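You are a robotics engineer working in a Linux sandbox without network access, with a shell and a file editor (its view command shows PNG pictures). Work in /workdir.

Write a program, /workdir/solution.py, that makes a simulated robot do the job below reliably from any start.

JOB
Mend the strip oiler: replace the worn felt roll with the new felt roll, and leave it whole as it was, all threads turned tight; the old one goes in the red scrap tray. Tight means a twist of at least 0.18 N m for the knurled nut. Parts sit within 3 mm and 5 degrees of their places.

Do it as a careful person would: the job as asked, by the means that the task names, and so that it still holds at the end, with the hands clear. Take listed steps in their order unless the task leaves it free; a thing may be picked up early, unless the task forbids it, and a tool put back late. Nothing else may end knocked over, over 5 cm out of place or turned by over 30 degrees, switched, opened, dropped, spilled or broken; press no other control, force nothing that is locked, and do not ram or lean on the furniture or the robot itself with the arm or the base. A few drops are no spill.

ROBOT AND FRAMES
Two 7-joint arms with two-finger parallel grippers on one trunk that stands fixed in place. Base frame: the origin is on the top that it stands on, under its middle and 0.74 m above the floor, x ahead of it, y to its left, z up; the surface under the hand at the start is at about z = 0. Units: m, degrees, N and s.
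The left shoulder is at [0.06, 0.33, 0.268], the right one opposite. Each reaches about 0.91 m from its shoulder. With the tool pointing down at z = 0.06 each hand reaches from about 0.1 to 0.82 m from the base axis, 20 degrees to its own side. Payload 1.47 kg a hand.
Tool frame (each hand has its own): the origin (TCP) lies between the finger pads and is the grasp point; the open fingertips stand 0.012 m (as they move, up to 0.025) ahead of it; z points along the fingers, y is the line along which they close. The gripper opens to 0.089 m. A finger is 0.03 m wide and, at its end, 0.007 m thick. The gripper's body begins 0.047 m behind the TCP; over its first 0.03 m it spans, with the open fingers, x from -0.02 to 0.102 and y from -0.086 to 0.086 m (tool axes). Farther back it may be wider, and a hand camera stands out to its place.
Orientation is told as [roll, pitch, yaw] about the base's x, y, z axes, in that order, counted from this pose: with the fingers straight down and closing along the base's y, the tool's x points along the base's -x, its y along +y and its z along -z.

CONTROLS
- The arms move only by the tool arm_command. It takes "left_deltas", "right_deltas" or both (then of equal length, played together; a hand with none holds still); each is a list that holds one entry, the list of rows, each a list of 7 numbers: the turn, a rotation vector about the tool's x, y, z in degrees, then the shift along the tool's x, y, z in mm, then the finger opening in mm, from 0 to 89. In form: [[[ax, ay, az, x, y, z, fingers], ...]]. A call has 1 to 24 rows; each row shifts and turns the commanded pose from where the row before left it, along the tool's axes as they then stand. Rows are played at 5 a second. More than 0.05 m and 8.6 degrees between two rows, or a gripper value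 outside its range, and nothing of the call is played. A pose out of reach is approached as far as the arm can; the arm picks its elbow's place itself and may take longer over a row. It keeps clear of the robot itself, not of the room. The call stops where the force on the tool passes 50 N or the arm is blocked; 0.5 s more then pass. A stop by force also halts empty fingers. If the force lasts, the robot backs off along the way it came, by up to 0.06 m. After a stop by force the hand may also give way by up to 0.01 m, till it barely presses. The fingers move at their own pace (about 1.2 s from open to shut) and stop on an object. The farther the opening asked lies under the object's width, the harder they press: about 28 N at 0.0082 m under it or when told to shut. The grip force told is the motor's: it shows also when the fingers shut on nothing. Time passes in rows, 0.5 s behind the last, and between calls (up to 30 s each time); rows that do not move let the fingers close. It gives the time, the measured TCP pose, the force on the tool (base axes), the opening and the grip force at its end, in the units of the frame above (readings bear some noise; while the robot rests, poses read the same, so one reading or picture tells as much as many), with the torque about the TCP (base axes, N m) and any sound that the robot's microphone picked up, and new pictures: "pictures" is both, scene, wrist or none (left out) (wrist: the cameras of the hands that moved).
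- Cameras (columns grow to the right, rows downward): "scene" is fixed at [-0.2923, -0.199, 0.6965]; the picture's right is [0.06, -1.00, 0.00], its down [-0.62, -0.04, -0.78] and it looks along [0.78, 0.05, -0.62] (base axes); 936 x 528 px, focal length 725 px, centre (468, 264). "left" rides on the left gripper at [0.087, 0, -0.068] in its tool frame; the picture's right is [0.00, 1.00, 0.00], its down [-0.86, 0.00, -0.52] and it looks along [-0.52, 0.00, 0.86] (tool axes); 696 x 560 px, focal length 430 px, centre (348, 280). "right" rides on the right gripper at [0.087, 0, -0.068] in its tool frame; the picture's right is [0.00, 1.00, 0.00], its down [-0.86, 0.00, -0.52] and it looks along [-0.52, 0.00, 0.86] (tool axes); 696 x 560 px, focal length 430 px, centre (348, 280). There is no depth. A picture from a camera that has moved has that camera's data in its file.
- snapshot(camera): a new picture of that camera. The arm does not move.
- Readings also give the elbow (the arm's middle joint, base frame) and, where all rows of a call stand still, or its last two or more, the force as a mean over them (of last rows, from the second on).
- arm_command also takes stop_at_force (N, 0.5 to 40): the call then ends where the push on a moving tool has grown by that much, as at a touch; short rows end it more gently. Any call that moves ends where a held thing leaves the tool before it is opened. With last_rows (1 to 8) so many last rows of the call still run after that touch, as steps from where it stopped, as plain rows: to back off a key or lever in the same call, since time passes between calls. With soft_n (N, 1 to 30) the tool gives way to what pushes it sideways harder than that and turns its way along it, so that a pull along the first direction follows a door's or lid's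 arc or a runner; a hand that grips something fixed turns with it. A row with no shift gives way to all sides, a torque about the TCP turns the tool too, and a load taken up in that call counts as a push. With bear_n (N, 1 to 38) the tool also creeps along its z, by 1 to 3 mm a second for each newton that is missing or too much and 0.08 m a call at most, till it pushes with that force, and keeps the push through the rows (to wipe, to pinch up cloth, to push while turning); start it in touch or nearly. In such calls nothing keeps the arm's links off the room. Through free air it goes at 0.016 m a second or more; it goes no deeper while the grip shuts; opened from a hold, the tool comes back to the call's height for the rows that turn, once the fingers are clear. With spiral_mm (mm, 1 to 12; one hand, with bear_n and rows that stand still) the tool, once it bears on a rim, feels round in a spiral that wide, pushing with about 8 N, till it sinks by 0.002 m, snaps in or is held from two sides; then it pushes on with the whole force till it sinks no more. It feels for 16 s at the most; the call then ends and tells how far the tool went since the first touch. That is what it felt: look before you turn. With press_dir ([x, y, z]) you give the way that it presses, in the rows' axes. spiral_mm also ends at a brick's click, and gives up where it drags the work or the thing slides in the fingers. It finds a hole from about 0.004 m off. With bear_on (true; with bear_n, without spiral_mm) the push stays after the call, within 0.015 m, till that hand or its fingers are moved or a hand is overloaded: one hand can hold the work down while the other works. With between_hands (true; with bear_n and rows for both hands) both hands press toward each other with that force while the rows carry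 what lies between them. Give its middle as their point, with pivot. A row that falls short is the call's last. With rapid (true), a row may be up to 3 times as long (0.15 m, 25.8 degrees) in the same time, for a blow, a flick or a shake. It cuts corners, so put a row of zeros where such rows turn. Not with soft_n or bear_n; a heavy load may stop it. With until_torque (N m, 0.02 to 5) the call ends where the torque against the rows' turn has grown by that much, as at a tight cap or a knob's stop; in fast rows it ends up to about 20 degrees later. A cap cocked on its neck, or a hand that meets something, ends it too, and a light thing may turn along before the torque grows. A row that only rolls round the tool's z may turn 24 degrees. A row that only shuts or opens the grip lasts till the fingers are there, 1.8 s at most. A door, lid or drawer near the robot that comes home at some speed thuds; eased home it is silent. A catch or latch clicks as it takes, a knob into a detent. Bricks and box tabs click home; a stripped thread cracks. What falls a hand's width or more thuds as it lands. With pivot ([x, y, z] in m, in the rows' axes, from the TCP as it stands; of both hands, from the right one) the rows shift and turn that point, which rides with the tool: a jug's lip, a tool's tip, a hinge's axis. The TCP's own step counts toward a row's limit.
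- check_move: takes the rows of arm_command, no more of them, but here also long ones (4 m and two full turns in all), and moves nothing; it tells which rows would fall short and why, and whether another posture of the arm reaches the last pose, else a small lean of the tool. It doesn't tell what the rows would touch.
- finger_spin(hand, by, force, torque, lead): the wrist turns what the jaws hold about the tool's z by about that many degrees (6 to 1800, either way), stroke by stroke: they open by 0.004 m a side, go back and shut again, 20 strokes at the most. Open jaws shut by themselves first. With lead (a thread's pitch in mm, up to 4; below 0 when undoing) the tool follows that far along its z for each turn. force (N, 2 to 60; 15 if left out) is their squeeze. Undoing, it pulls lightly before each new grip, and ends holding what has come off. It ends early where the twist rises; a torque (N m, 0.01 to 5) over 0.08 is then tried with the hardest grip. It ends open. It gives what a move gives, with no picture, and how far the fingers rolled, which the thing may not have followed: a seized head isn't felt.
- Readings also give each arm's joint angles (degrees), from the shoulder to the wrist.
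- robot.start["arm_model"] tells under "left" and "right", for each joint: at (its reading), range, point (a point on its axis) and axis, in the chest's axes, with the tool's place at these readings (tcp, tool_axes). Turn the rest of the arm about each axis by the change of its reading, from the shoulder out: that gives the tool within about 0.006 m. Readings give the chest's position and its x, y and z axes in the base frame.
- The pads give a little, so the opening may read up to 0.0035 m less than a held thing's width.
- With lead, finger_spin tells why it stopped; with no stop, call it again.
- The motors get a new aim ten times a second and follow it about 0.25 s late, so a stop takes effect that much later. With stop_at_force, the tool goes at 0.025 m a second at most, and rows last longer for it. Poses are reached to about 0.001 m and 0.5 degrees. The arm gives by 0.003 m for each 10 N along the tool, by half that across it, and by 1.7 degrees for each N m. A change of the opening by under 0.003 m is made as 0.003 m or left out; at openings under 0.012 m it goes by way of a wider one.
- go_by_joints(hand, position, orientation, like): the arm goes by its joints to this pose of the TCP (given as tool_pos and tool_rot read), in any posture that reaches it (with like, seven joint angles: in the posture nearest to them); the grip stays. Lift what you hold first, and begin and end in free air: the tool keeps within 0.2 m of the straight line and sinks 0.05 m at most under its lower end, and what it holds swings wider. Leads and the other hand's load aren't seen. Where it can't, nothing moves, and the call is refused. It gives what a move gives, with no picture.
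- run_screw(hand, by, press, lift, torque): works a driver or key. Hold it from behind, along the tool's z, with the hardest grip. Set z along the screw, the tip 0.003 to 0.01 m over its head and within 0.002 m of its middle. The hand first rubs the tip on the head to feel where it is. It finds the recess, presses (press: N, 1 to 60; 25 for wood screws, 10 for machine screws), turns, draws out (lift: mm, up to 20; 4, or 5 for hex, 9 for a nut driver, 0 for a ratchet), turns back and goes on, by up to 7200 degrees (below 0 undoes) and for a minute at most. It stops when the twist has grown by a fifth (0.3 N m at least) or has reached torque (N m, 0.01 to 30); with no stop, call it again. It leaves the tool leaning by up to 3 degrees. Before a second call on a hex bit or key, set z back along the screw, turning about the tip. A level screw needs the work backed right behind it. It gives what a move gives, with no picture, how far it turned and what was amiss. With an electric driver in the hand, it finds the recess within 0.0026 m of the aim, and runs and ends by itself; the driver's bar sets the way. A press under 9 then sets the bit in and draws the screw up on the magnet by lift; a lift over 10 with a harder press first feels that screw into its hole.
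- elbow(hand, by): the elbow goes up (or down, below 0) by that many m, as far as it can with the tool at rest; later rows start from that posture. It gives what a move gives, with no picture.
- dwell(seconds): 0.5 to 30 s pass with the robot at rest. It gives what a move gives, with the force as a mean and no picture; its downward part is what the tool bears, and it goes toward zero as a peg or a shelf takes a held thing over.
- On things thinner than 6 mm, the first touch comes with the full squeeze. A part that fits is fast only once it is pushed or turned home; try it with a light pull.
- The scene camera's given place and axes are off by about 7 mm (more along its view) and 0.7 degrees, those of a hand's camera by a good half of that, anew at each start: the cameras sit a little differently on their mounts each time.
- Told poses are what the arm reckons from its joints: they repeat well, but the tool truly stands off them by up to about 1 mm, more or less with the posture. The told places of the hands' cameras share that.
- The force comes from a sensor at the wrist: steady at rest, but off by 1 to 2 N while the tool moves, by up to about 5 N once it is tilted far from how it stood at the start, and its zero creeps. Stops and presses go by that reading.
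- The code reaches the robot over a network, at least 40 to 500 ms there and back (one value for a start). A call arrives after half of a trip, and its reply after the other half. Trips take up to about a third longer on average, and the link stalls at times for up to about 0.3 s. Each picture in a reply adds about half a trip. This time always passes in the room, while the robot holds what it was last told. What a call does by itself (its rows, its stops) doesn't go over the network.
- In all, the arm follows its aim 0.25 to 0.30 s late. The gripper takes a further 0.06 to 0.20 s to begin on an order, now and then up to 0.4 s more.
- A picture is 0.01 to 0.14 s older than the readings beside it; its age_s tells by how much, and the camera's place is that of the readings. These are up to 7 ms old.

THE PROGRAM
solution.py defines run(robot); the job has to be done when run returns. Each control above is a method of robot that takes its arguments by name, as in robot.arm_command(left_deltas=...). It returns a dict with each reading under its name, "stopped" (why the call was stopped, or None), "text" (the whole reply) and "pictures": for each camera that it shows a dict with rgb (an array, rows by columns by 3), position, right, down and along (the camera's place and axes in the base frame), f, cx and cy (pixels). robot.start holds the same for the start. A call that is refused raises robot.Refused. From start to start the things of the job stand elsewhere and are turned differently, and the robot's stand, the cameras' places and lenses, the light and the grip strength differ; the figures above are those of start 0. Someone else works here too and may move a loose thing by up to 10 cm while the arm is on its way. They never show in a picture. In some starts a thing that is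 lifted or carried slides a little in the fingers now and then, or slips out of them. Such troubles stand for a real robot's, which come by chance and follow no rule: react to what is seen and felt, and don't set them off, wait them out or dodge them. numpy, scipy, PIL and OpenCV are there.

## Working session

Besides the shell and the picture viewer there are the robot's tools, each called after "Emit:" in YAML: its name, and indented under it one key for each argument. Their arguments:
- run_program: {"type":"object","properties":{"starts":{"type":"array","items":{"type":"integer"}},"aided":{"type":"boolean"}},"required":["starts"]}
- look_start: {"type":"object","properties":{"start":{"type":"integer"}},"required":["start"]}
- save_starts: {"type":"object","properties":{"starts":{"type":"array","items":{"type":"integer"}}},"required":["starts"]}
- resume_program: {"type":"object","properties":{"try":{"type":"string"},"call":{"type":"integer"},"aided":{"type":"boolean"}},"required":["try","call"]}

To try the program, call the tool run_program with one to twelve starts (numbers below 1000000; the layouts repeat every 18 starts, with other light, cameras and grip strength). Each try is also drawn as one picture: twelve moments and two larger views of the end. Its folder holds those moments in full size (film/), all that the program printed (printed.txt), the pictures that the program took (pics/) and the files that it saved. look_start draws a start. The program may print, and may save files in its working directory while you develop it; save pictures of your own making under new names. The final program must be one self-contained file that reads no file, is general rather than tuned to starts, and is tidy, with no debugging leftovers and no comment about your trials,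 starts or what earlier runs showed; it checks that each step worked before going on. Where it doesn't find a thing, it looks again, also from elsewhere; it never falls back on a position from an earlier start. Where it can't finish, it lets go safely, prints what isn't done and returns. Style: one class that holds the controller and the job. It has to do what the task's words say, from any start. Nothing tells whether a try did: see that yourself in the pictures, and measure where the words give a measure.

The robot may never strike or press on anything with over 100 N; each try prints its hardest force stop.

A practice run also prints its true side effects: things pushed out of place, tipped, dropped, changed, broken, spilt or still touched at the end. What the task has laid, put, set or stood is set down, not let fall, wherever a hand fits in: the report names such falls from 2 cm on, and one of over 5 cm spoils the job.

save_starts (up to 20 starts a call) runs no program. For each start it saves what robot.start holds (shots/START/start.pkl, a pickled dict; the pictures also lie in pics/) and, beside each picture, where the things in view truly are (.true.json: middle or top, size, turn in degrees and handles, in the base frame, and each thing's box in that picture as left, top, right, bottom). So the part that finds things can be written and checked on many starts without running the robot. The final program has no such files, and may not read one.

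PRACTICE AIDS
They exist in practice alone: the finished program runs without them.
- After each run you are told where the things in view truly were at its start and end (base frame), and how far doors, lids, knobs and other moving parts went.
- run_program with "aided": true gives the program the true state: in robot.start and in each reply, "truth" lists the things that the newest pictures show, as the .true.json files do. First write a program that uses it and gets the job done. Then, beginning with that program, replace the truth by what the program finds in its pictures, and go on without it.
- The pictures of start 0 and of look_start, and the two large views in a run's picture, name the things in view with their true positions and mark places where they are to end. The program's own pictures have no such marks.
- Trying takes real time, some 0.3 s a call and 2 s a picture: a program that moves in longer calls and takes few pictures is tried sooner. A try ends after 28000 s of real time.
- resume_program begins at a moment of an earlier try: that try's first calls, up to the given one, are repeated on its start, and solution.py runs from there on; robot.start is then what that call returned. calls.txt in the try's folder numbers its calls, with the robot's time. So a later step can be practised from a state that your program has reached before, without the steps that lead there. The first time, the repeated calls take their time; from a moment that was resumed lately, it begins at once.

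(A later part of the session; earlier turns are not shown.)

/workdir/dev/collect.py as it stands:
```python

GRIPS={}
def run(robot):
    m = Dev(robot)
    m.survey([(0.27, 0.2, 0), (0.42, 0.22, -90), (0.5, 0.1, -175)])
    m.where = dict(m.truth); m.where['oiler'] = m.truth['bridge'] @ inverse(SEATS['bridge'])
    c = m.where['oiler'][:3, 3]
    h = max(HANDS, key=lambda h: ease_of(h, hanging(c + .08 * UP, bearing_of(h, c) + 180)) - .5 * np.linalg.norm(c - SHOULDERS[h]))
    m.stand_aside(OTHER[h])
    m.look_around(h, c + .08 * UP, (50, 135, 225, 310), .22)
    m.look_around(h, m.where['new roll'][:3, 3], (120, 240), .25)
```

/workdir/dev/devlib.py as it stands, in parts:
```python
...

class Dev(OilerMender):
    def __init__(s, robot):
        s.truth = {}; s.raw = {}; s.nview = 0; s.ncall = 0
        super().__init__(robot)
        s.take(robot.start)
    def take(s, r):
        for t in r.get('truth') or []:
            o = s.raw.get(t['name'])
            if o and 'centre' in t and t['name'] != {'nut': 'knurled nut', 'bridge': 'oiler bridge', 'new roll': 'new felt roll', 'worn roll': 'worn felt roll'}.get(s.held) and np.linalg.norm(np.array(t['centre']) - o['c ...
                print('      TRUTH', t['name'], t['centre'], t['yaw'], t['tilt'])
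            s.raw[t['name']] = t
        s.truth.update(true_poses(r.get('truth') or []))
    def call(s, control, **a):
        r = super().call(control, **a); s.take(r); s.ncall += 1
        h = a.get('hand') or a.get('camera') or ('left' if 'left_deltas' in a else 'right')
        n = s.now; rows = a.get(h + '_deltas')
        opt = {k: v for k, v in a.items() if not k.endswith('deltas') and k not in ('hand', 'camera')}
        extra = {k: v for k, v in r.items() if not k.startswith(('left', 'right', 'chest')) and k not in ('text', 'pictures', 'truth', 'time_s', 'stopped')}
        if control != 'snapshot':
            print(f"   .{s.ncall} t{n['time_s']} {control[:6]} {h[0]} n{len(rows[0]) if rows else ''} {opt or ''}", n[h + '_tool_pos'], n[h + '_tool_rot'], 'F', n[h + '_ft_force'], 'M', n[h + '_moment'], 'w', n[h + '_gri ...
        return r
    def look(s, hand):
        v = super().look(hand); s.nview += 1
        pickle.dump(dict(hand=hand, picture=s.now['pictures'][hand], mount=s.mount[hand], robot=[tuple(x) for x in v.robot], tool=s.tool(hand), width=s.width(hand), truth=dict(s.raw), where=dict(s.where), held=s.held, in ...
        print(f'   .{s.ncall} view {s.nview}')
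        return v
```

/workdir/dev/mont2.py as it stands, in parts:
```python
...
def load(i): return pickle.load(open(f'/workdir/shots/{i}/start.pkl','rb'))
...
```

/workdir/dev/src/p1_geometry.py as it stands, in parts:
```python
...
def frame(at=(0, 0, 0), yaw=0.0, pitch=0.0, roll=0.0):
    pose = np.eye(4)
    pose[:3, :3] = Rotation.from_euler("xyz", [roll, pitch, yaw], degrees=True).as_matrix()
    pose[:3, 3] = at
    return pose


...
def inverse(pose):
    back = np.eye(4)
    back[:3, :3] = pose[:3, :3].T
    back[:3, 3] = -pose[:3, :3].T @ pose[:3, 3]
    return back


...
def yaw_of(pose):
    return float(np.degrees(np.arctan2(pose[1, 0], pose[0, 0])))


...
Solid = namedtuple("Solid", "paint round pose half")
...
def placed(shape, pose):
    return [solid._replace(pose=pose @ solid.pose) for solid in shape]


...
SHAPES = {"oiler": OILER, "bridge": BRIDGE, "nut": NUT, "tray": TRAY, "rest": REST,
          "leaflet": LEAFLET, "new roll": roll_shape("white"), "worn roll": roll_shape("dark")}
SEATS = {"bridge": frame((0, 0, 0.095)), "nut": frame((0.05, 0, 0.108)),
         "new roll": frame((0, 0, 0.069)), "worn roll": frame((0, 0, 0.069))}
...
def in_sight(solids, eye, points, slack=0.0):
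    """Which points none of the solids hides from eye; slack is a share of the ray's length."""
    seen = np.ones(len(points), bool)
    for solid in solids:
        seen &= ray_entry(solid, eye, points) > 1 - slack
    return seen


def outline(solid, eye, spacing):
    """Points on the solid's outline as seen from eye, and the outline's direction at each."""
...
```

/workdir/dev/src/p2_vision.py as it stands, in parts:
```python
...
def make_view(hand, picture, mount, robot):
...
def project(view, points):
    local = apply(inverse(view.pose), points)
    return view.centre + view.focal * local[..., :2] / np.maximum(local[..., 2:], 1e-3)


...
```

```bash
cd /workdir/dev; cat t6.py util.py tile.py; ls ../runs/009_start0 ../runs/009_start0/pics; python -c "
import pickle
d=pickle.load(open('../runs/009_start0/view007.pkl','rb'))
for k,v in d['truth'].items(): print(k,v)
"
```

```text
exec(open('src/p1_geometry.py').read())
from util import *
def truth(i):
    d={}
    for c in ('scene','left','right'):
        for t in json.load(open(f'/workdir/shots/{i}/pics/000_{c}.true.json'))['things']: d.setdefault(t['name'],t)
    return d
def poses(t):
    P={}
    b=t['oiler bridge']; P['oiler']=frame((*b['centre'][:2],0),b['yaw'])
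    for k in('bridge','nut','worn roll'): P[k]=P['oiler']@SEATS[k]
    for k,n in(('tray','red scrap tray'),('rest','roll rest'),('leaflet','leaflet')):
        if n in t: P[k]=frame((*t[n]['centre'][:2],0),t[n]['yaw'])
    if 'new felt roll' in t: P['new roll']=frame(t['new felt roll']['centre'],t['new felt roll']['yaw'])
    return P
if __name__=='__main__':
  from collections import defaultdict
  S=defaultdict(list);T=[]
  for i in range(58):
    s=pickle.load(open(f'/workdir/shots/{i}/start.pkl','rb'));P=poses(truth(i))
    for h in('left','right'):
        c=s['pictures'][h];v,u=np.mgrid[0:560:3,0:696:3]
        pts=c['position']+(u.reshape(-1,1)-348)/c['f']*c['right']+(v.reshape(-1,1)-280)/c['f']*c['down']+c['along']
        sol=[(k+str(j),x) for k in P for j,x in enumerate(placed(SHAPES[k],P[k]))]+[('hand',x) for x in placed(hand_shape(89),frame(s[h+'_tool_pos'])@DOWN)[6:]]
        sol.append(('table',placed([block('t',(-300,300),(-250,200),(-10,0))],P['oiler'])[0]))
        E=np.array([ray_entry(x,c['position'],pts) for _,x in sol]);lab=np.where(np.isfinite(E.min(0)),E.argmin(0),-1).reshape(u.shape)
        im=cv2.GaussianBlur(c['rgb'].astype(np.float32),(0,0),1)[::3,::3]
        def px(j,k): return im[cv2.erode((lab==j).astype(np.uint8),np.ones((k,k),np.uint8))>0]
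        tb=px(len(sol)-1,9)
        if len(tb)<1000: continue
        tb=np.median(tb,0);T.append(tb)
        for j,(n,_) in enumerate(sol):
            p=px(j,5 if n!='table' else 9)
            if len(p)>8: S[n].append(p/tb)
  T=np.array(T);L=np.log(T);print('table abs G',np.percentile(T[:,1],[0,5,50,95,100]),'green',np.percentile(L[:,1]-(L[:,0]+L[:,2])/2,[0,5,50,95,100]).round(2),'warm',np.percentile(L[:,0]-L[:,2],[0,5,50,95,100]).round(2))
  for n,l in S.items():
    if n[:5]=='oiler' and n not in('oiler0','oiler1'): continue
    f=lambda p:np.stack([np.log(p[:,1]+.03),np.log((p[:,0]+.03)/(p[:,1]+.03)),np.log((p[:,2]+.03)/(p[:,1]+.03))],1)
    m=np.array([np.median(f(p),0) for p in l]);a=f(np.vstack(l))
    print(f'{n:11}{len(l):4}',*[f'{k} med{np.percentile(m[:,j],[0,50,100]).round(2)} px{np.percentile(a[:,j],[3,97]).round(2)}' for j,k in enumerate(('G','r','b'))])
import numpy as np, cv2, json, pickle
from scipy.spatial.transform import Rotation as Rot
def loadpic(path):
    j=json.load(open(path+'.json')); j['rgb']=cv2.imread(path+'.png')[:,:,::-1].copy()
    for k in('position','right','down','along'): j[k]=np.array(j[k])
    return j
def proj(c,P):
    d=np.asarray(P)-c['position']; z=d@c['along']
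    return np.stack([c['cx']+c['f']*(d@c['right'])/z,c['cy']+c['f']*(d@c['down'])/z],-1)
def rect(c,O,U,V,ur,vr,pp=4,gamma=.6,grid=10):
    u=np.arange(ur[0],ur[1],1/pp);v=np.arange(vr[0],vr[1],1/pp)
    P=np.array(O)+u[None,:,None]*np.array(U)/1e3+v[:,None,None]*np.array(V)/1e3
    m=proj(c,P).astype(np.float32)-.5
    im=cv2.remap(c['rgb'][:,:,::-1].copy(),m[...,0],m[...,1],cv2.INTER_CUBIC)
    im=(255*(im/255.)**gamma).astype(np.uint8); o=im.copy()
    for a in range(int(np.ceil(ur[0]/grid))*grid,ur[1],grid):
        x=int((a-ur[0])*pp); cv2.line(o,(x,0),(x,9999),(0,255,255) if a%(5*grid)==0 else (255,255,0),1)
        if a%(2*grid)==0: cv2.putText(im,str(a),(x,12),0,.4,(0,0,255),1)
    for a in range(int(np.ceil(vr[0]/grid))*grid,vr[1],grid):
        y=int((a-vr[0])*pp); cv2.line(o,(0,y),(9999,y),(0,255,255) if a%(5*grid)==0 else (255,255,0),1)
        if a%(2*grid)==0: cv2.putText(im,str(a),(0,y),0,.4,(0,0,255),1)
    return cv2.addWeighted(im,.75,o,.25,0)
import sys,cv2,numpy as np
# tile.py out cols scale files...
out,cols,sc=sys.argv[1],int(sys.argv[2]),float(sys.argv[3])
ims=[]
for f in sys.argv[4:]:
    crop=None
    if ':' in f: f,c=f.split(':'); crop=list(map(int,c.split(',')))
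    im=cv2.imread(f)
    if crop: im=im[crop[1]:crop[3],crop[0]:crop[2]]
    im=cv2.resize(im,None,fx=sc,fy=sc,interpolation=cv2.INTER_CUBIC if sc>1 else cv2.INTER_AREA)
    cv2.putText(im,f.split('/')[-1][:-4],(5,15),0,.5,(0,255,255),1); ims.append(im)
H=max(i.shape[0] for i in ims);W=max(i.shape[1] for i in ims)
ims=[cv2.copyMakeBorder(i,0,H-i.shape[0],0,W-i.shape[1],0) for i in ims]
while len(ims)%cols: ims.append(ims[0]*0)
cv2.imwrite(out,np.vstack([np.hstack(ims[k:k+cols]) for k in range(0,len(ims),cols)]))
../runs/009_start0:
calls.txt
film
film.png
pics
printed.txt
solution.py
view001.pkl
view002.pkl
view003.pkl
view004.pkl
view005.pkl
view006.pkl
view007.pkl
view008.pkl
view009.pkl
view010.pkl
view011.pkl
view012.pkl

../runs/009_start0/pics:
000_left.json
000_left.png
000_right.json
000_right.png
000_scene.json
000_scene.png
007_right.json
007_right.png
011_right.json
011_right.png
014_right.json
014_right.png
019_left.json
019_left.png
023_left.json
023_left.png
026_left.json
026_left.png
032_right.json
032_right.png
035_right.json
035_right.png
037_right.json
037_right.png
040_right.json
040_right.png
043_right.json
043_right.png
046_right.json
046_right.png
new felt roll {'name': 'new felt roll', 'centre': [0.257, 0.056, 0.018], 'size': [0.084, 0.036, 0.036], 'yaw': -131.0, 'tilt': 0, 'foot_top_z': [0.0, 0.036]}
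oiler bridge {'name': 'oiler bridge', 'centre': [0.284, -0.087, 0.114], 'size': [0.124, 0.04, 0.048], 'yaw': -45.0, 'tilt': 0, 'foot_top_z': [0.09, 0.138]}
knurled nut {'name': 'knurled nut', 'centre': [0.32, -0.122, 0.108], 'size': [0.026, 0.026, 0.016], 'yaw': -45.0, 'tilt': 0, 'foot_top_z': [0.1, 0.116]}
worn felt roll {'name': 'worn felt roll', 'centre': [0.284, -0.087, 0.069], 'size': [0.084, 0.036, 0.036], 'yaw': -45.0, 'tilt': 0, 'foot_top_z': [0.051, 0.087]}
scrap {'name': 'scrap', 'top': [0.513, -0.261, 0.004], 'size': [0.136, 0.096], 'yaw': -50.0}
leaflet {'name': 'leaflet', 'centre': [0.454, 0.081, 0.133], 'size': [0.42, 0.193, 0.265], 'yaw': -45.0, 'tilt': 0, 'foot_top_z': [0.0, 0.265]}
red scrap tray {'name': 'red scrap tray', 'centre': [0.513, -0.261, 0.015], 'size': [0.15, 0.11, 0.03], 'yaw': -50.0, 'tilt': 0, 'foot_top_z': [0.0, 0.03]}
roll rest {'name': 'roll rest', 'centre': [0.115, 0.055, 0.017], 'size': [0.11, 0.06, 0.034], 'yaw': -45.0, 'tilt': 0, 'foot_top_z': [0.0, 0.034]}
```

View /workdir/start0/pics/000_scene.png

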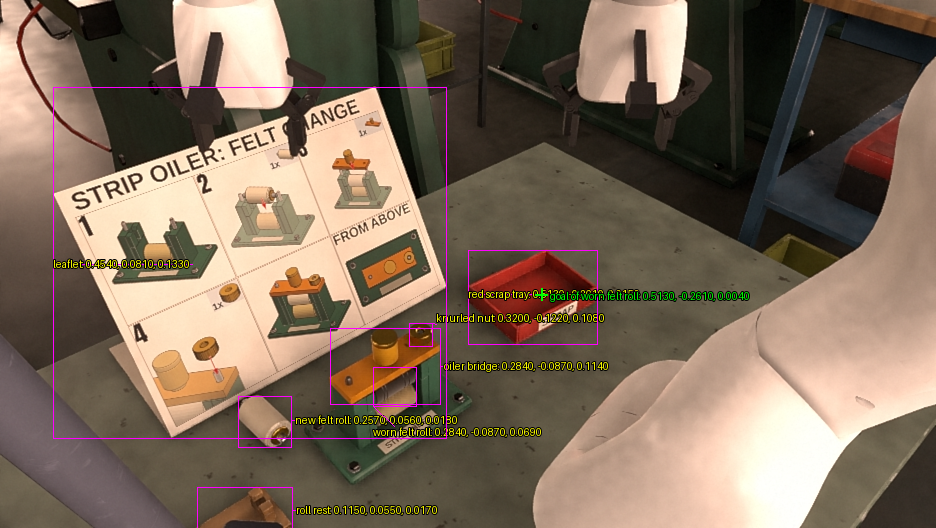

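```bash
cd /workdir/dev; python - <<'E'
s=open('devlib.py').read()
s=s.replace("class Dev(OilerMender):","LOG = open('log.txt', 'w')\ndef log(*a): print(*a, file=LOG, flush=True)\n\nclass Dev(OilerMender):")
s=s.replace("print('      TRUTH'","log('      TRUTH'").replace('print(f"   .{s.ncall} t','log(f"   .{s.ncall} t').replace("print(f'   .{s.ncall} view","log(f'   .{s.ncall} view")
open('devlib.py','w').write(s)
E
cat src/p1_geometry.py src/p2_vision.py src/p3_motion.py src/p4_ctrl.py devlib.py collect.py > ../solution.py; grep -n "print\|log(" devlib.py | cut -c1-80
```

```text
16:def log(*a): print(*a, file=LOG, flush=True)
27:                log('      TRUTH', t['name'], t['centre'], t['yaw'], t['tilt'
37:            log(f"   .{s.ncall} t{n['time_s']} {control[:6]} {h[0]} n{len(row
42:        log(f'   .{s.ncall} view {s.nview}')
```

Emit:
run_program:
  starts: [9,10,11,12,13,14,15,16,17]
  aided: true

```text
start 9: the program ran to its end; ended at 65 s after 36 calls; force stops 0; side effects: none; picture: runs/010_start9/film.png
truly, at the start (base frame, m): new felt roll middle [0.206, 0.055, 0.018], turned 90.0 degrees; oiler bridge middle [0.33, 0.05, 0.114], turned -143.0 degrees; knurled nut middle [0.29, 0.02, 0.108], turned -143.0 degrees; worn felt roll middle [0.33, 0.05, 0.069], turned -143.0 degrees; scrap top [0.111, -0.117, 0.004], turned -165.0 degrees; roll rest middle [0.494, 0.198, 0.017], turned -143.0 degrees; leaflet middle [0.54, -0.041, 0.133], turned -141.0 degrees
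truly, at the end (base frame, m): new felt roll middle [0.206, 0.055, 0.018], turned 90.0 degrees; oiler bridge middle [0.33, 0.05, 0.114], turned -143.0 degrees; knurled nut middle [0.29, 0.02, 0.108], turned -143.0 degrees; worn felt roll middle [0.33, 0.05, 0.069], turned -143.0 degrees; scrap top [0.111, -0.117, 0.004], turned -165.0 degrees; red scrap tray middle [0.111, -0.117, 0.015], turned -165.0 degrees; leaflet middle [0.54, -0.041, 0.133], turned -141.0 degrees; roll rest middle [0.494, 0.198, 0.017], turned -143.0 degrees

start 10: the program ran to its end; ended at 83 s after 37 calls; force stops 0; side effects: none; picture: runs/010_start10/film.png
truly, at the start (base frame, m): new felt roll middle [0.579, 0.092, 0.018], turned -86.0 degrees; oiler bridge middle [0.517, -0.008, 0.114], turned -175.0 degrees; knurled nut middle [0.467, -0.013, 0.108], turned -175.0 degrees; worn felt roll middle [0.517, -0.008, 0.069], turned -175.0 degrees; leaflet middle [0.616, -0.163, 0.133], turned -166.0 degrees; red scrap tray middle [0.234, 0.019, 0.015], turned -176.0 degrees
truly, at the end (base frame, m): new felt roll middle [0.579, 0.092, 0.018], turned -86.0 degrees; oiler bridge middle [0.517, -0.008, 0.114], turned -175.0 degrees; knurled nut middle [0.467, -0.013, 0.108], turned -175.0 degrees; worn felt roll middle [0.517, -0.008, 0.069], turned -175.0 degrees; scrap top [0.234, 0.019, 0.004], turned -176.0 degrees; roll rest middle [0.734, 0.032, 0.017], turned -175.0 degrees; leaflet middle [0.616, -0.163, 0.133], turned -166.0 degrees; red scrap tray middle [0.234, 0.019, 0.015], turned -176.0 degrees

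start 11: the program ran to its end; ended at 79 s after 37 calls; force stops 0; side effects: none; picture: runs/010_start11/film.png
truly, at the start (base frame, m): new felt roll middle [0.216, -0.109, 0.018], turned 146.0 degrees; oiler bridge middle [0.359, -0.12, 0.114], turned -36.0 degrees; knurled nut middle [0.399, -0.15, 0.108], turned -36.0 degrees; worn felt roll middle [0.359, -0.12, 0.069], turned -36.0 degrees; scrap top [0.597, -0.232, 0.004], turned -20.0 degrees; leaflet middle [0.389, 0.061, 0.133], turned -32.0 degrees; red scrap tray middle [0.597, -0.232, 0.015], turned -20.0 degrees
truly, at the end (base frame, m): new felt roll middle [0.216, -0.109, 0.018], turned 146.0 degrees; oiler bridge middle [0.359, -0.12, 0.114], turned -36.0 degrees; knurled nut middle [0.399, -0.15, 0.108], turned -36.0 degrees; worn felt roll middle [0.359, -0.12, 0.069], turned -36.0 degrees; scrap top [0.597, -0.232, 0.004], turned -20.0 degrees; roll rest middle [0.17, -0.006, 0.017], turned -36.0 degrees; leaflet middle [0.389, 0.061, 0.133], turned -32.0 degrees; red scrap tray middle [0.597, -0.232, 0.015], turned -20.0 degrees

start 12: the program crashed; ended at 74 s after 33 calls; force stops 0; side effects: none; picture: runs/010_start12/film.png
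truly, at the start (base frame, m): new felt roll middle [0.174, 0.101, 0.018], turned -53.0 degrees; oiler bridge middle [0.303, -0.136, 0.114], turned -53.0 degrees; knurled nut middle [0.333, -0.176, 0.108], turned -53.0 degrees; worn felt roll middle [0.303, -0.136, 0.069], turned -53.0 degrees; scrap top [0.359, -0.392, 0.004], turned -26.0 degrees; leaflet middle [0.51, -0.065, 0.133], turned -57.0 degrees; red scrap tray middle [0.359, -0.392, 0.015], turned -26.0 degrees; roll rest middle [0.154, 0.027, 0.017], turned -53.0 degrees
truly, at the end (base frame, m): new felt roll middle [0.174, 0.101, 0.018], turned -53.0 degrees; oiler bridge middle [0.303, -0.136, 0.114], turned -53.0 degrees; knurled nut middle [0.333, -0.176, 0.108], turned -53.0 degrees; worn felt roll middle [0.303, -0.136, 0.069], turned -53.0 degrees; scrap top [0.359, -0.392, 0.004], turned -26.0 degrees; leaflet middle [0.51, -0.065, 0.133], turned -57.0 degrees; roll rest middle [0.154, 0.027, 0.017], turned -53.0 degrees; red scrap tray middle [0.359, -0.392, 0.015], turned -26.0 degrees
Traceback (most recent call last):
  File "solution.py", line 854, in run
    m.look_around(h, m.where['new roll'][:3, 3], (120, 240), .25)
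    ~~~~~~~~~~~~~^^^^^^^^^^^^^^^^^^^^^^^^^^^^^^^^^^^^^^^^^^^^^^^^
  File "solution.py", line 785, in look_around
    self.travel(hand, pose)
    ~~~~~~~~~~~^^^^^^^^^^^^
  File "solution.py", line 740, in travel
    raise RuntimeError(f"no clear way for the {hand} hand")
RuntimeError: no clear way for the right hand

start 13: the program crashed; ended at 65 s after 32 calls; force stops 0; side effects: none; picture: runs/010_start13/film.png
truly, at the start (base frame, m): new felt roll middle [0.215, 0.122, 0.018], turned 69.0 degrees; oiler bridge middle [0.315, -0.076, 0.114], turned -43.0 degrees; knurled nut middle [0.352, -0.11, 0.108], turned -43.0 degrees; worn felt roll middle [0.315, -0.076, 0.069], turned -43.0 degrees; scrap top [0.346, -0.272, 0.004], turned -66.0 degrees; leaflet middle [0.49, 0.009, 0.133], turned -48.0 degrees; red scrap tray middle [0.346, -0.272, 0.015], turned -66.0 degrees
truly, at the end (base frame, m): new felt roll middle [0.215, 0.122, 0.018], turned 69.0 degrees; oiler bridge middle [0.315, -0.076, 0.114], turned -43.0 degrees; knurled nut middle [0.352, -0.11, 0.108], turned -43.0 degrees; worn felt roll middle [0.315, -0.076, 0.069], turned -43.0 degrees; scrap top [0.346, -0.272, 0.004], turned -66.0 degrees; roll rest middle [0.14, 0.059, 0.017], turned -43.0 degrees; leaflet middle [0.49, 0.009, 0.133], turned -48.0 degrees
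Traceback (most recent call last):
  File "solution.py", line 854, in run
    m.look_around(h, m.where['new roll'][:3, 3], (120, 240), .25)
    ~~~~~~~~~~~~~^^^^^^^^^^^^^^^^^^^^^^^^^^^^^^^^^^^^^^^^^^^^^^^^
  File "solution.py", line 785, in look_around
    self.travel(hand, pose)
    ~~~~~~~~~~~^^^^^^^^^^^^
  File "solution.py", line 742, in travel
    self.follow(hand, leg)
    ~~~~~~~~~~~^^^^^^^^^^^
  File "solution.py", line 671, in follow
    raise RuntimeError(f"the {hand} hand fell short ({stopped or 'out of reach'})")
RuntimeError: the right hand fell short (out of reach)

start 14: the program ran to its end; ended at 80 s after 36 calls; force stops 0; side effects: none; picture: runs/010_start14/film.png
truly, at the start (base frame, m): new felt roll middle [0.194, -0.146, 0.018], turned 122.0 degrees; oiler bridge middle [0.34, -0.092, 0.114], turned -58.0 degrees; knurled nut middle [0.367, -0.134, 0.108], turned -58.0 degrees; worn felt roll middle [0.34, -0.092, 0.069], turned -58.0 degrees; scrap top [0.416, -0.286, 0.004], turned -61.0 degrees; leaflet middle [0.527, -0.05, 0.133], turned -53.0 degrees; red scrap tray middle [0.416, -0.286, 0.015], turned -61.0 degrees; roll rest middle [0.205, 0.083, 0.017], turned -58.0 degrees
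truly, at the end (base frame, m): new felt roll middle [0.194, -0.146, 0.018], turned 122.0 degrees; oiler bridge middle [0.34, -0.092, 0.114], turned -58.0 degrees; knurled nut middle [0.367, -0.134, 0.108], turned -58.0 degrees; worn felt roll middle [0.34, -0.092, 0.069], turned -58.0 degrees; scrap top [0.416, -0.286, 0.004], turned -61.0 degrees; red scrap tray middle [0.416, -0.286, 0.015], turned -61.0 degrees; roll rest middle [0.205, 0.083, 0.017], turned -58.0 degrees; leaflet middle [0.527, -0.05, 0.133], turned -53.0 degrees

start 15: the program ran to its end; ended at 65 s after 34 calls; force stops 0; side effects: none; picture: runs/010_start15/film.png
truly, at the start (base frame, m): new felt roll middle [0.612, 0.018, 0.018], turned -166.0 degrees; oiler bridge middle [0.521, 0.078, 0.114], turned -167.0 degrees; knurled nut middle [0.472, 0.067, 0.108], turned -167.0 degrees; worn felt roll middle [0.521, 0.078, 0.069], turned -167.0 degrees; scrap top [0.331, 0.159, 0.004], turned 163.0 degrees; leaflet middle [0.565, -0.124, 0.133], turned -166.0 degrees; red scrap tray middle [0.331, 0.159, 0.015], turned 163.0 degrees
truly, at the end (base frame, m): new felt roll middle [0.612, 0.018, 0.018], turned -166.0 degrees; oiler bridge middle [0.521, 0.078, 0.114], turned -167.0 degrees; knurled nut middle [0.472, 0.067, 0.108], turned -167.0 degrees; worn felt roll middle [0.521, 0.078, 0.069], turned -167.0 degrees; scrap top [0.331, 0.159, 0.004], turned 163.0 degrees; leaflet middle [0.565, -0.124, 0.133], turned -166.0 degrees; roll rest middle [0.73, 0.148, 0.017], turned -167.0 degrees; red scrap tray middle [0.331, 0.159, 0.015], turned 163.0 degrees

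start 16: the program ran to its end; ended at 89 s after 38 calls; force stops 0; side effects: none; picture: runs/010_start16/film.png
truly, at the start (base frame, m): new felt roll middle [0.206, -0.094, 0.018], turned 0.0 degrees; oiler bridge middle [0.325, -0.151, 0.114], turned -48.0 degrees; knurled nut middle [0.359, -0.188, 0.108], turned -48.0 degrees; worn felt roll middle [0.325, -0.151, 0.069], turned -48.0 degrees; scrap top [0.482, -0.395, 0.004], turned -68.0 degrees; leaflet middle [0.466, -0.052, 0.133], turned -47.0 degrees; red scrap tray middle [0.482, -0.395, 0.015], turned -68.0 degrees; roll rest middle [0.164, -0.001, 0.017], turned -48.0 degrees
truly, at the end (base frame, m): new felt roll middle [0.206, -0.094, 0.018], turned 0.0 degrees; oiler bridge middle [0.325, -0.151, 0.114], turned -48.0 degrees; knurled nut middle [0.359, -0.188, 0.108], turned -48.0 degrees; worn felt roll middle [0.325, -0.151, 0.069], turned -48.0 degrees; scrap top [0.482, -0.395, 0.004], turned -68.0 degrees; roll rest middle [0.164, -0.001, 0.017], turned -48.0 degrees; leaflet middle [0.466, -0.052, 0.133], turned -47.0 degrees; red scrap tray middle [0.482, -0.395, 0.015], turned -68.0 degrees

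start 17: the program ran to its end; ended at 88 s after 40 calls; force stops 0; side effects: none; picture: runs/010_start17/film.png
truly, at the start (base frame, m): new felt roll middle [0.453, -0.096, 0.018], turned 169.0 degrees; oiler bridge middle [0.373, -0.179, 0.114], turned -49.0 degrees; knurled nut middle [0.406, -0.216, 0.108], turned -49.0 degrees; worn felt roll middle [0.373, -0.179, 0.069], turned -49.0 degrees; scrap top [0.375, -0.393, 0.004], turned -16.0 degrees; leaflet middle [0.576, -0.046, 0.133], turned -47.0 degrees; red scrap tray middle [0.375, -0.393, 0.015], turned -16.0 degrees; roll rest middle [0.213, -0.026, 0.017], turned -49.0 degrees
truly, at the end (base frame, m): new felt roll middle [0.453, -0.096, 0.018], turned 169.0 degrees; oiler bridge middle [0.373, -0.179, 0.114], turned -49.0 degrees; knurled nut middle [0.406, -0.216, 0.108], turned -49.0 degrees; worn felt roll middle [0.373, -0.179, 0.069], turned -49.0 degrees; scrap top [0.375, -0.393, 0.004], turned -16.0 degrees; leaflet middle [0.576, -0.046, 0.133], turned -47.0 degrees; roll rest middle [0.213, -0.026, 0.017], turned -49.0 degrees; red scrap tray middle [0.375, -0.393, 0.015], turned -16.0 degrees
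```

```bash
cd /workdir/runs; tail -8 010_start12/log.txt | cut -c1-260; echo; tail -8 010_start13/log.txt | cut -c1-260
```

```text
   .26 view 7
   .27 t64.5 arm_co r n12  [0.3299, -0.1381, 0.2011] [0.0, 0.0, 174.0] F [-0.4, 0.1, -0.2] M [-0.02, -0.07, 0.0] w 0.0887 0.0 q [32, -26, 3, 146, 2, 60, 40]  
   .28 view 8
   .29 t67.8 arm_co r n12  [0.3054, -0.1097, 0.2003] [0.2, 0.0, -96.5] F [-0.2, 0.1, -0.3] M [-0.03, -0.04, -0.01] w 0.0887 0.0 q [51, -26, -9, 146, -5, 59, -38]  
   .30 view 9
   .31 t71.1 arm_co r n12  [0.2768, -0.1309, 0.2001] [0.0, 0.1, -11.6] F [-0.1, 0.3, -0.3] M [-0.04, -0.02, -0.01] w 0.0887 0.0 q [67, -37, -22, 152, -15, 64, -113]  
   .32 view 10
   .33 t74.1 arm_co l n8  [0.1375, 0.6203, 0.4098] [0.1, -0.3, -72.5] F [-0.1, 0.0, -0.4] M [0.01, -0.01, 0.01] w 0.0887 0.0 q [-76, -31, 0, 116, 0, 96, 32]  

   .25 view 7
   .26 t55.8 arm_co r n12  [0.3426, -0.0756, 0.2009] [-0.1, 0.0, 179.8] F [-0.1, -0.2, 0.0] M [0.02, -0.01, 0.0] w 0.0889 0.0 q [7, -18, 33, 137, 12, 59, 33]  
   .27 view 8
   .28 t59.3 arm_co r n13  [0.3149, -0.0493, 0.2014] [0.2, 0.1, -89.9] F [0.0, 0.0, 0.0] M [-0.01, 0.0, 0.0] w 0.0889 0.1 q [23, -17, 23, 138, 8, 58, -49]  
   .29 view 9
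   .30 t62.6 arm_co r n12  [0.2881, -0.0744, 0.2009] [0.2, 0.0, -5.1] F [0.1, 0.1, 0.2] M [-0.03, 0.02, -0.01] w 0.0889 0.1 q [38, -24, 9, 144, 4, 59, -130]  
   .31 view 10
   .32 t65.3 arm_co r n9  [0.2002, 0.1271, 0.2005] [-0.2, 0.0, -43.9] F [-0.1, -0.1, 0.1] M [0.01, -0.01, 0.0] w 0.0889 0.1 q [43, 4, 30, 118, -2, 59, -62]  
```

```bash
cd /workdir/dev; cat > off.py <<'E'
import glob, pickle, time, sys
exec(open('src/p1_geometry.py').read()); exec(open('src/p2_vision.py').read())
def true_poses(t):
    P = {}
    for k, n in (('tray', 'red scrap tray'), ('rest', 'roll rest'), ('leaflet', 'leaflet')):
        if n in t: P[k] = frame((*t[n]['centre'][:2], 0), t[n]['yaw'])
    for k, n in (('new roll', 'new felt roll'), ('worn roll', 'worn felt roll'), ('nut', 'knurled nut')):
        if n in t: P[k] = frame(t[n]['centre'], t[n]['yaw'])
    if 'oiler bridge' in t:
        P['bridge'] = frame(np.array(t['oiler bridge']['centre']) - [0, 0, .019], t['oiler bridge']['yaw'])
        P['oiler'] = P['bridge'] @ inverse(SEATS['bridge'])
    return P
def loadview(f, mount=None):
    d = pickle.load(open(f, 'rb'))
    return make_view(d['hand'], d['picture'], d['mount'] if mount is None else mount, [Solid(*x) for x in d['robot']]), d
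def folder(i): return f'/workdir/runs/{"009" if i < 9 else "010"}_start{i}'
def load(i):
    L = [loadview(f) for f in sorted(glob.glob(folder(i) + '/view*.pkl'))]
    return [v for v, d in L], true_poses(L[-1][1]['truth'])
def err(p, t, sym=360):
    if p is None: return 'none'
    d = (p[:3, 3] - t[:3, 3]) * 1e3
    return f'{d[0]:5.1f},{d[1]:5.1f},{d[2]:5.1f} y{(yaw_of(p) - yaw_of(t) + sym / 2) % sym - sym / 2:5.1f}'
def draw(view, items, scale=1.0, matches=None):
    im = np.clip((view.colour * .35) ** .7 * 255, 0, 255).astype(np.uint8)[:, :, ::-1].copy()
    im = cv2.resize(im, None, fx=scale, fy=scale, interpolation=cv2.INTER_CUBIC if scale > 1 else cv2.INTER_AREA)
    for name, pose, col in items:
        if pose is None: continue
        sol = placed(SHAPES[name] if isinstance(name, str) else name, pose)
        eye = view.pose[:3, 3]
        for s in sol:
            p = outline(s, eye, .002)[0]
            p = p[in_sight(sol, eye, p, .004)]
            for u in (project(view, p) + .5) * scale - .5:
                if 0 <= u[0] < im.shape[1] - 1 and 0 <= u[1] < im.shape[0] - 1: im[int(round(u[1])), int(round(u[0]))] = col
    return im
def tile(ims, cols):
    ims = list(ims)
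    H = max(i.shape[0] for i in ims); W = max(i.shape[1] for i in ims)
    ims = [cv2.copyMakeBorder(i, 0, H - i.shape[0], 0, W - i.shape[1], 0) for i in ims]
    while len(ims) % cols: ims.append(ims[0] * 0)
    return np.vstack([np.hstack(ims[k:k + cols]) for k in range(0, len(ims), cols)])
E
cat > t7.py <<'E'
exec(open('off.py').read())
i=int(sys.argv[1])
V,T=load(i)
cv2.imwrite('../view/a.png',tile([draw(v,[(k,T[k],(255,255,0)) for k in T],.6) for v in V],4))
E
python t7.py 1
```

```text
(no output)
```

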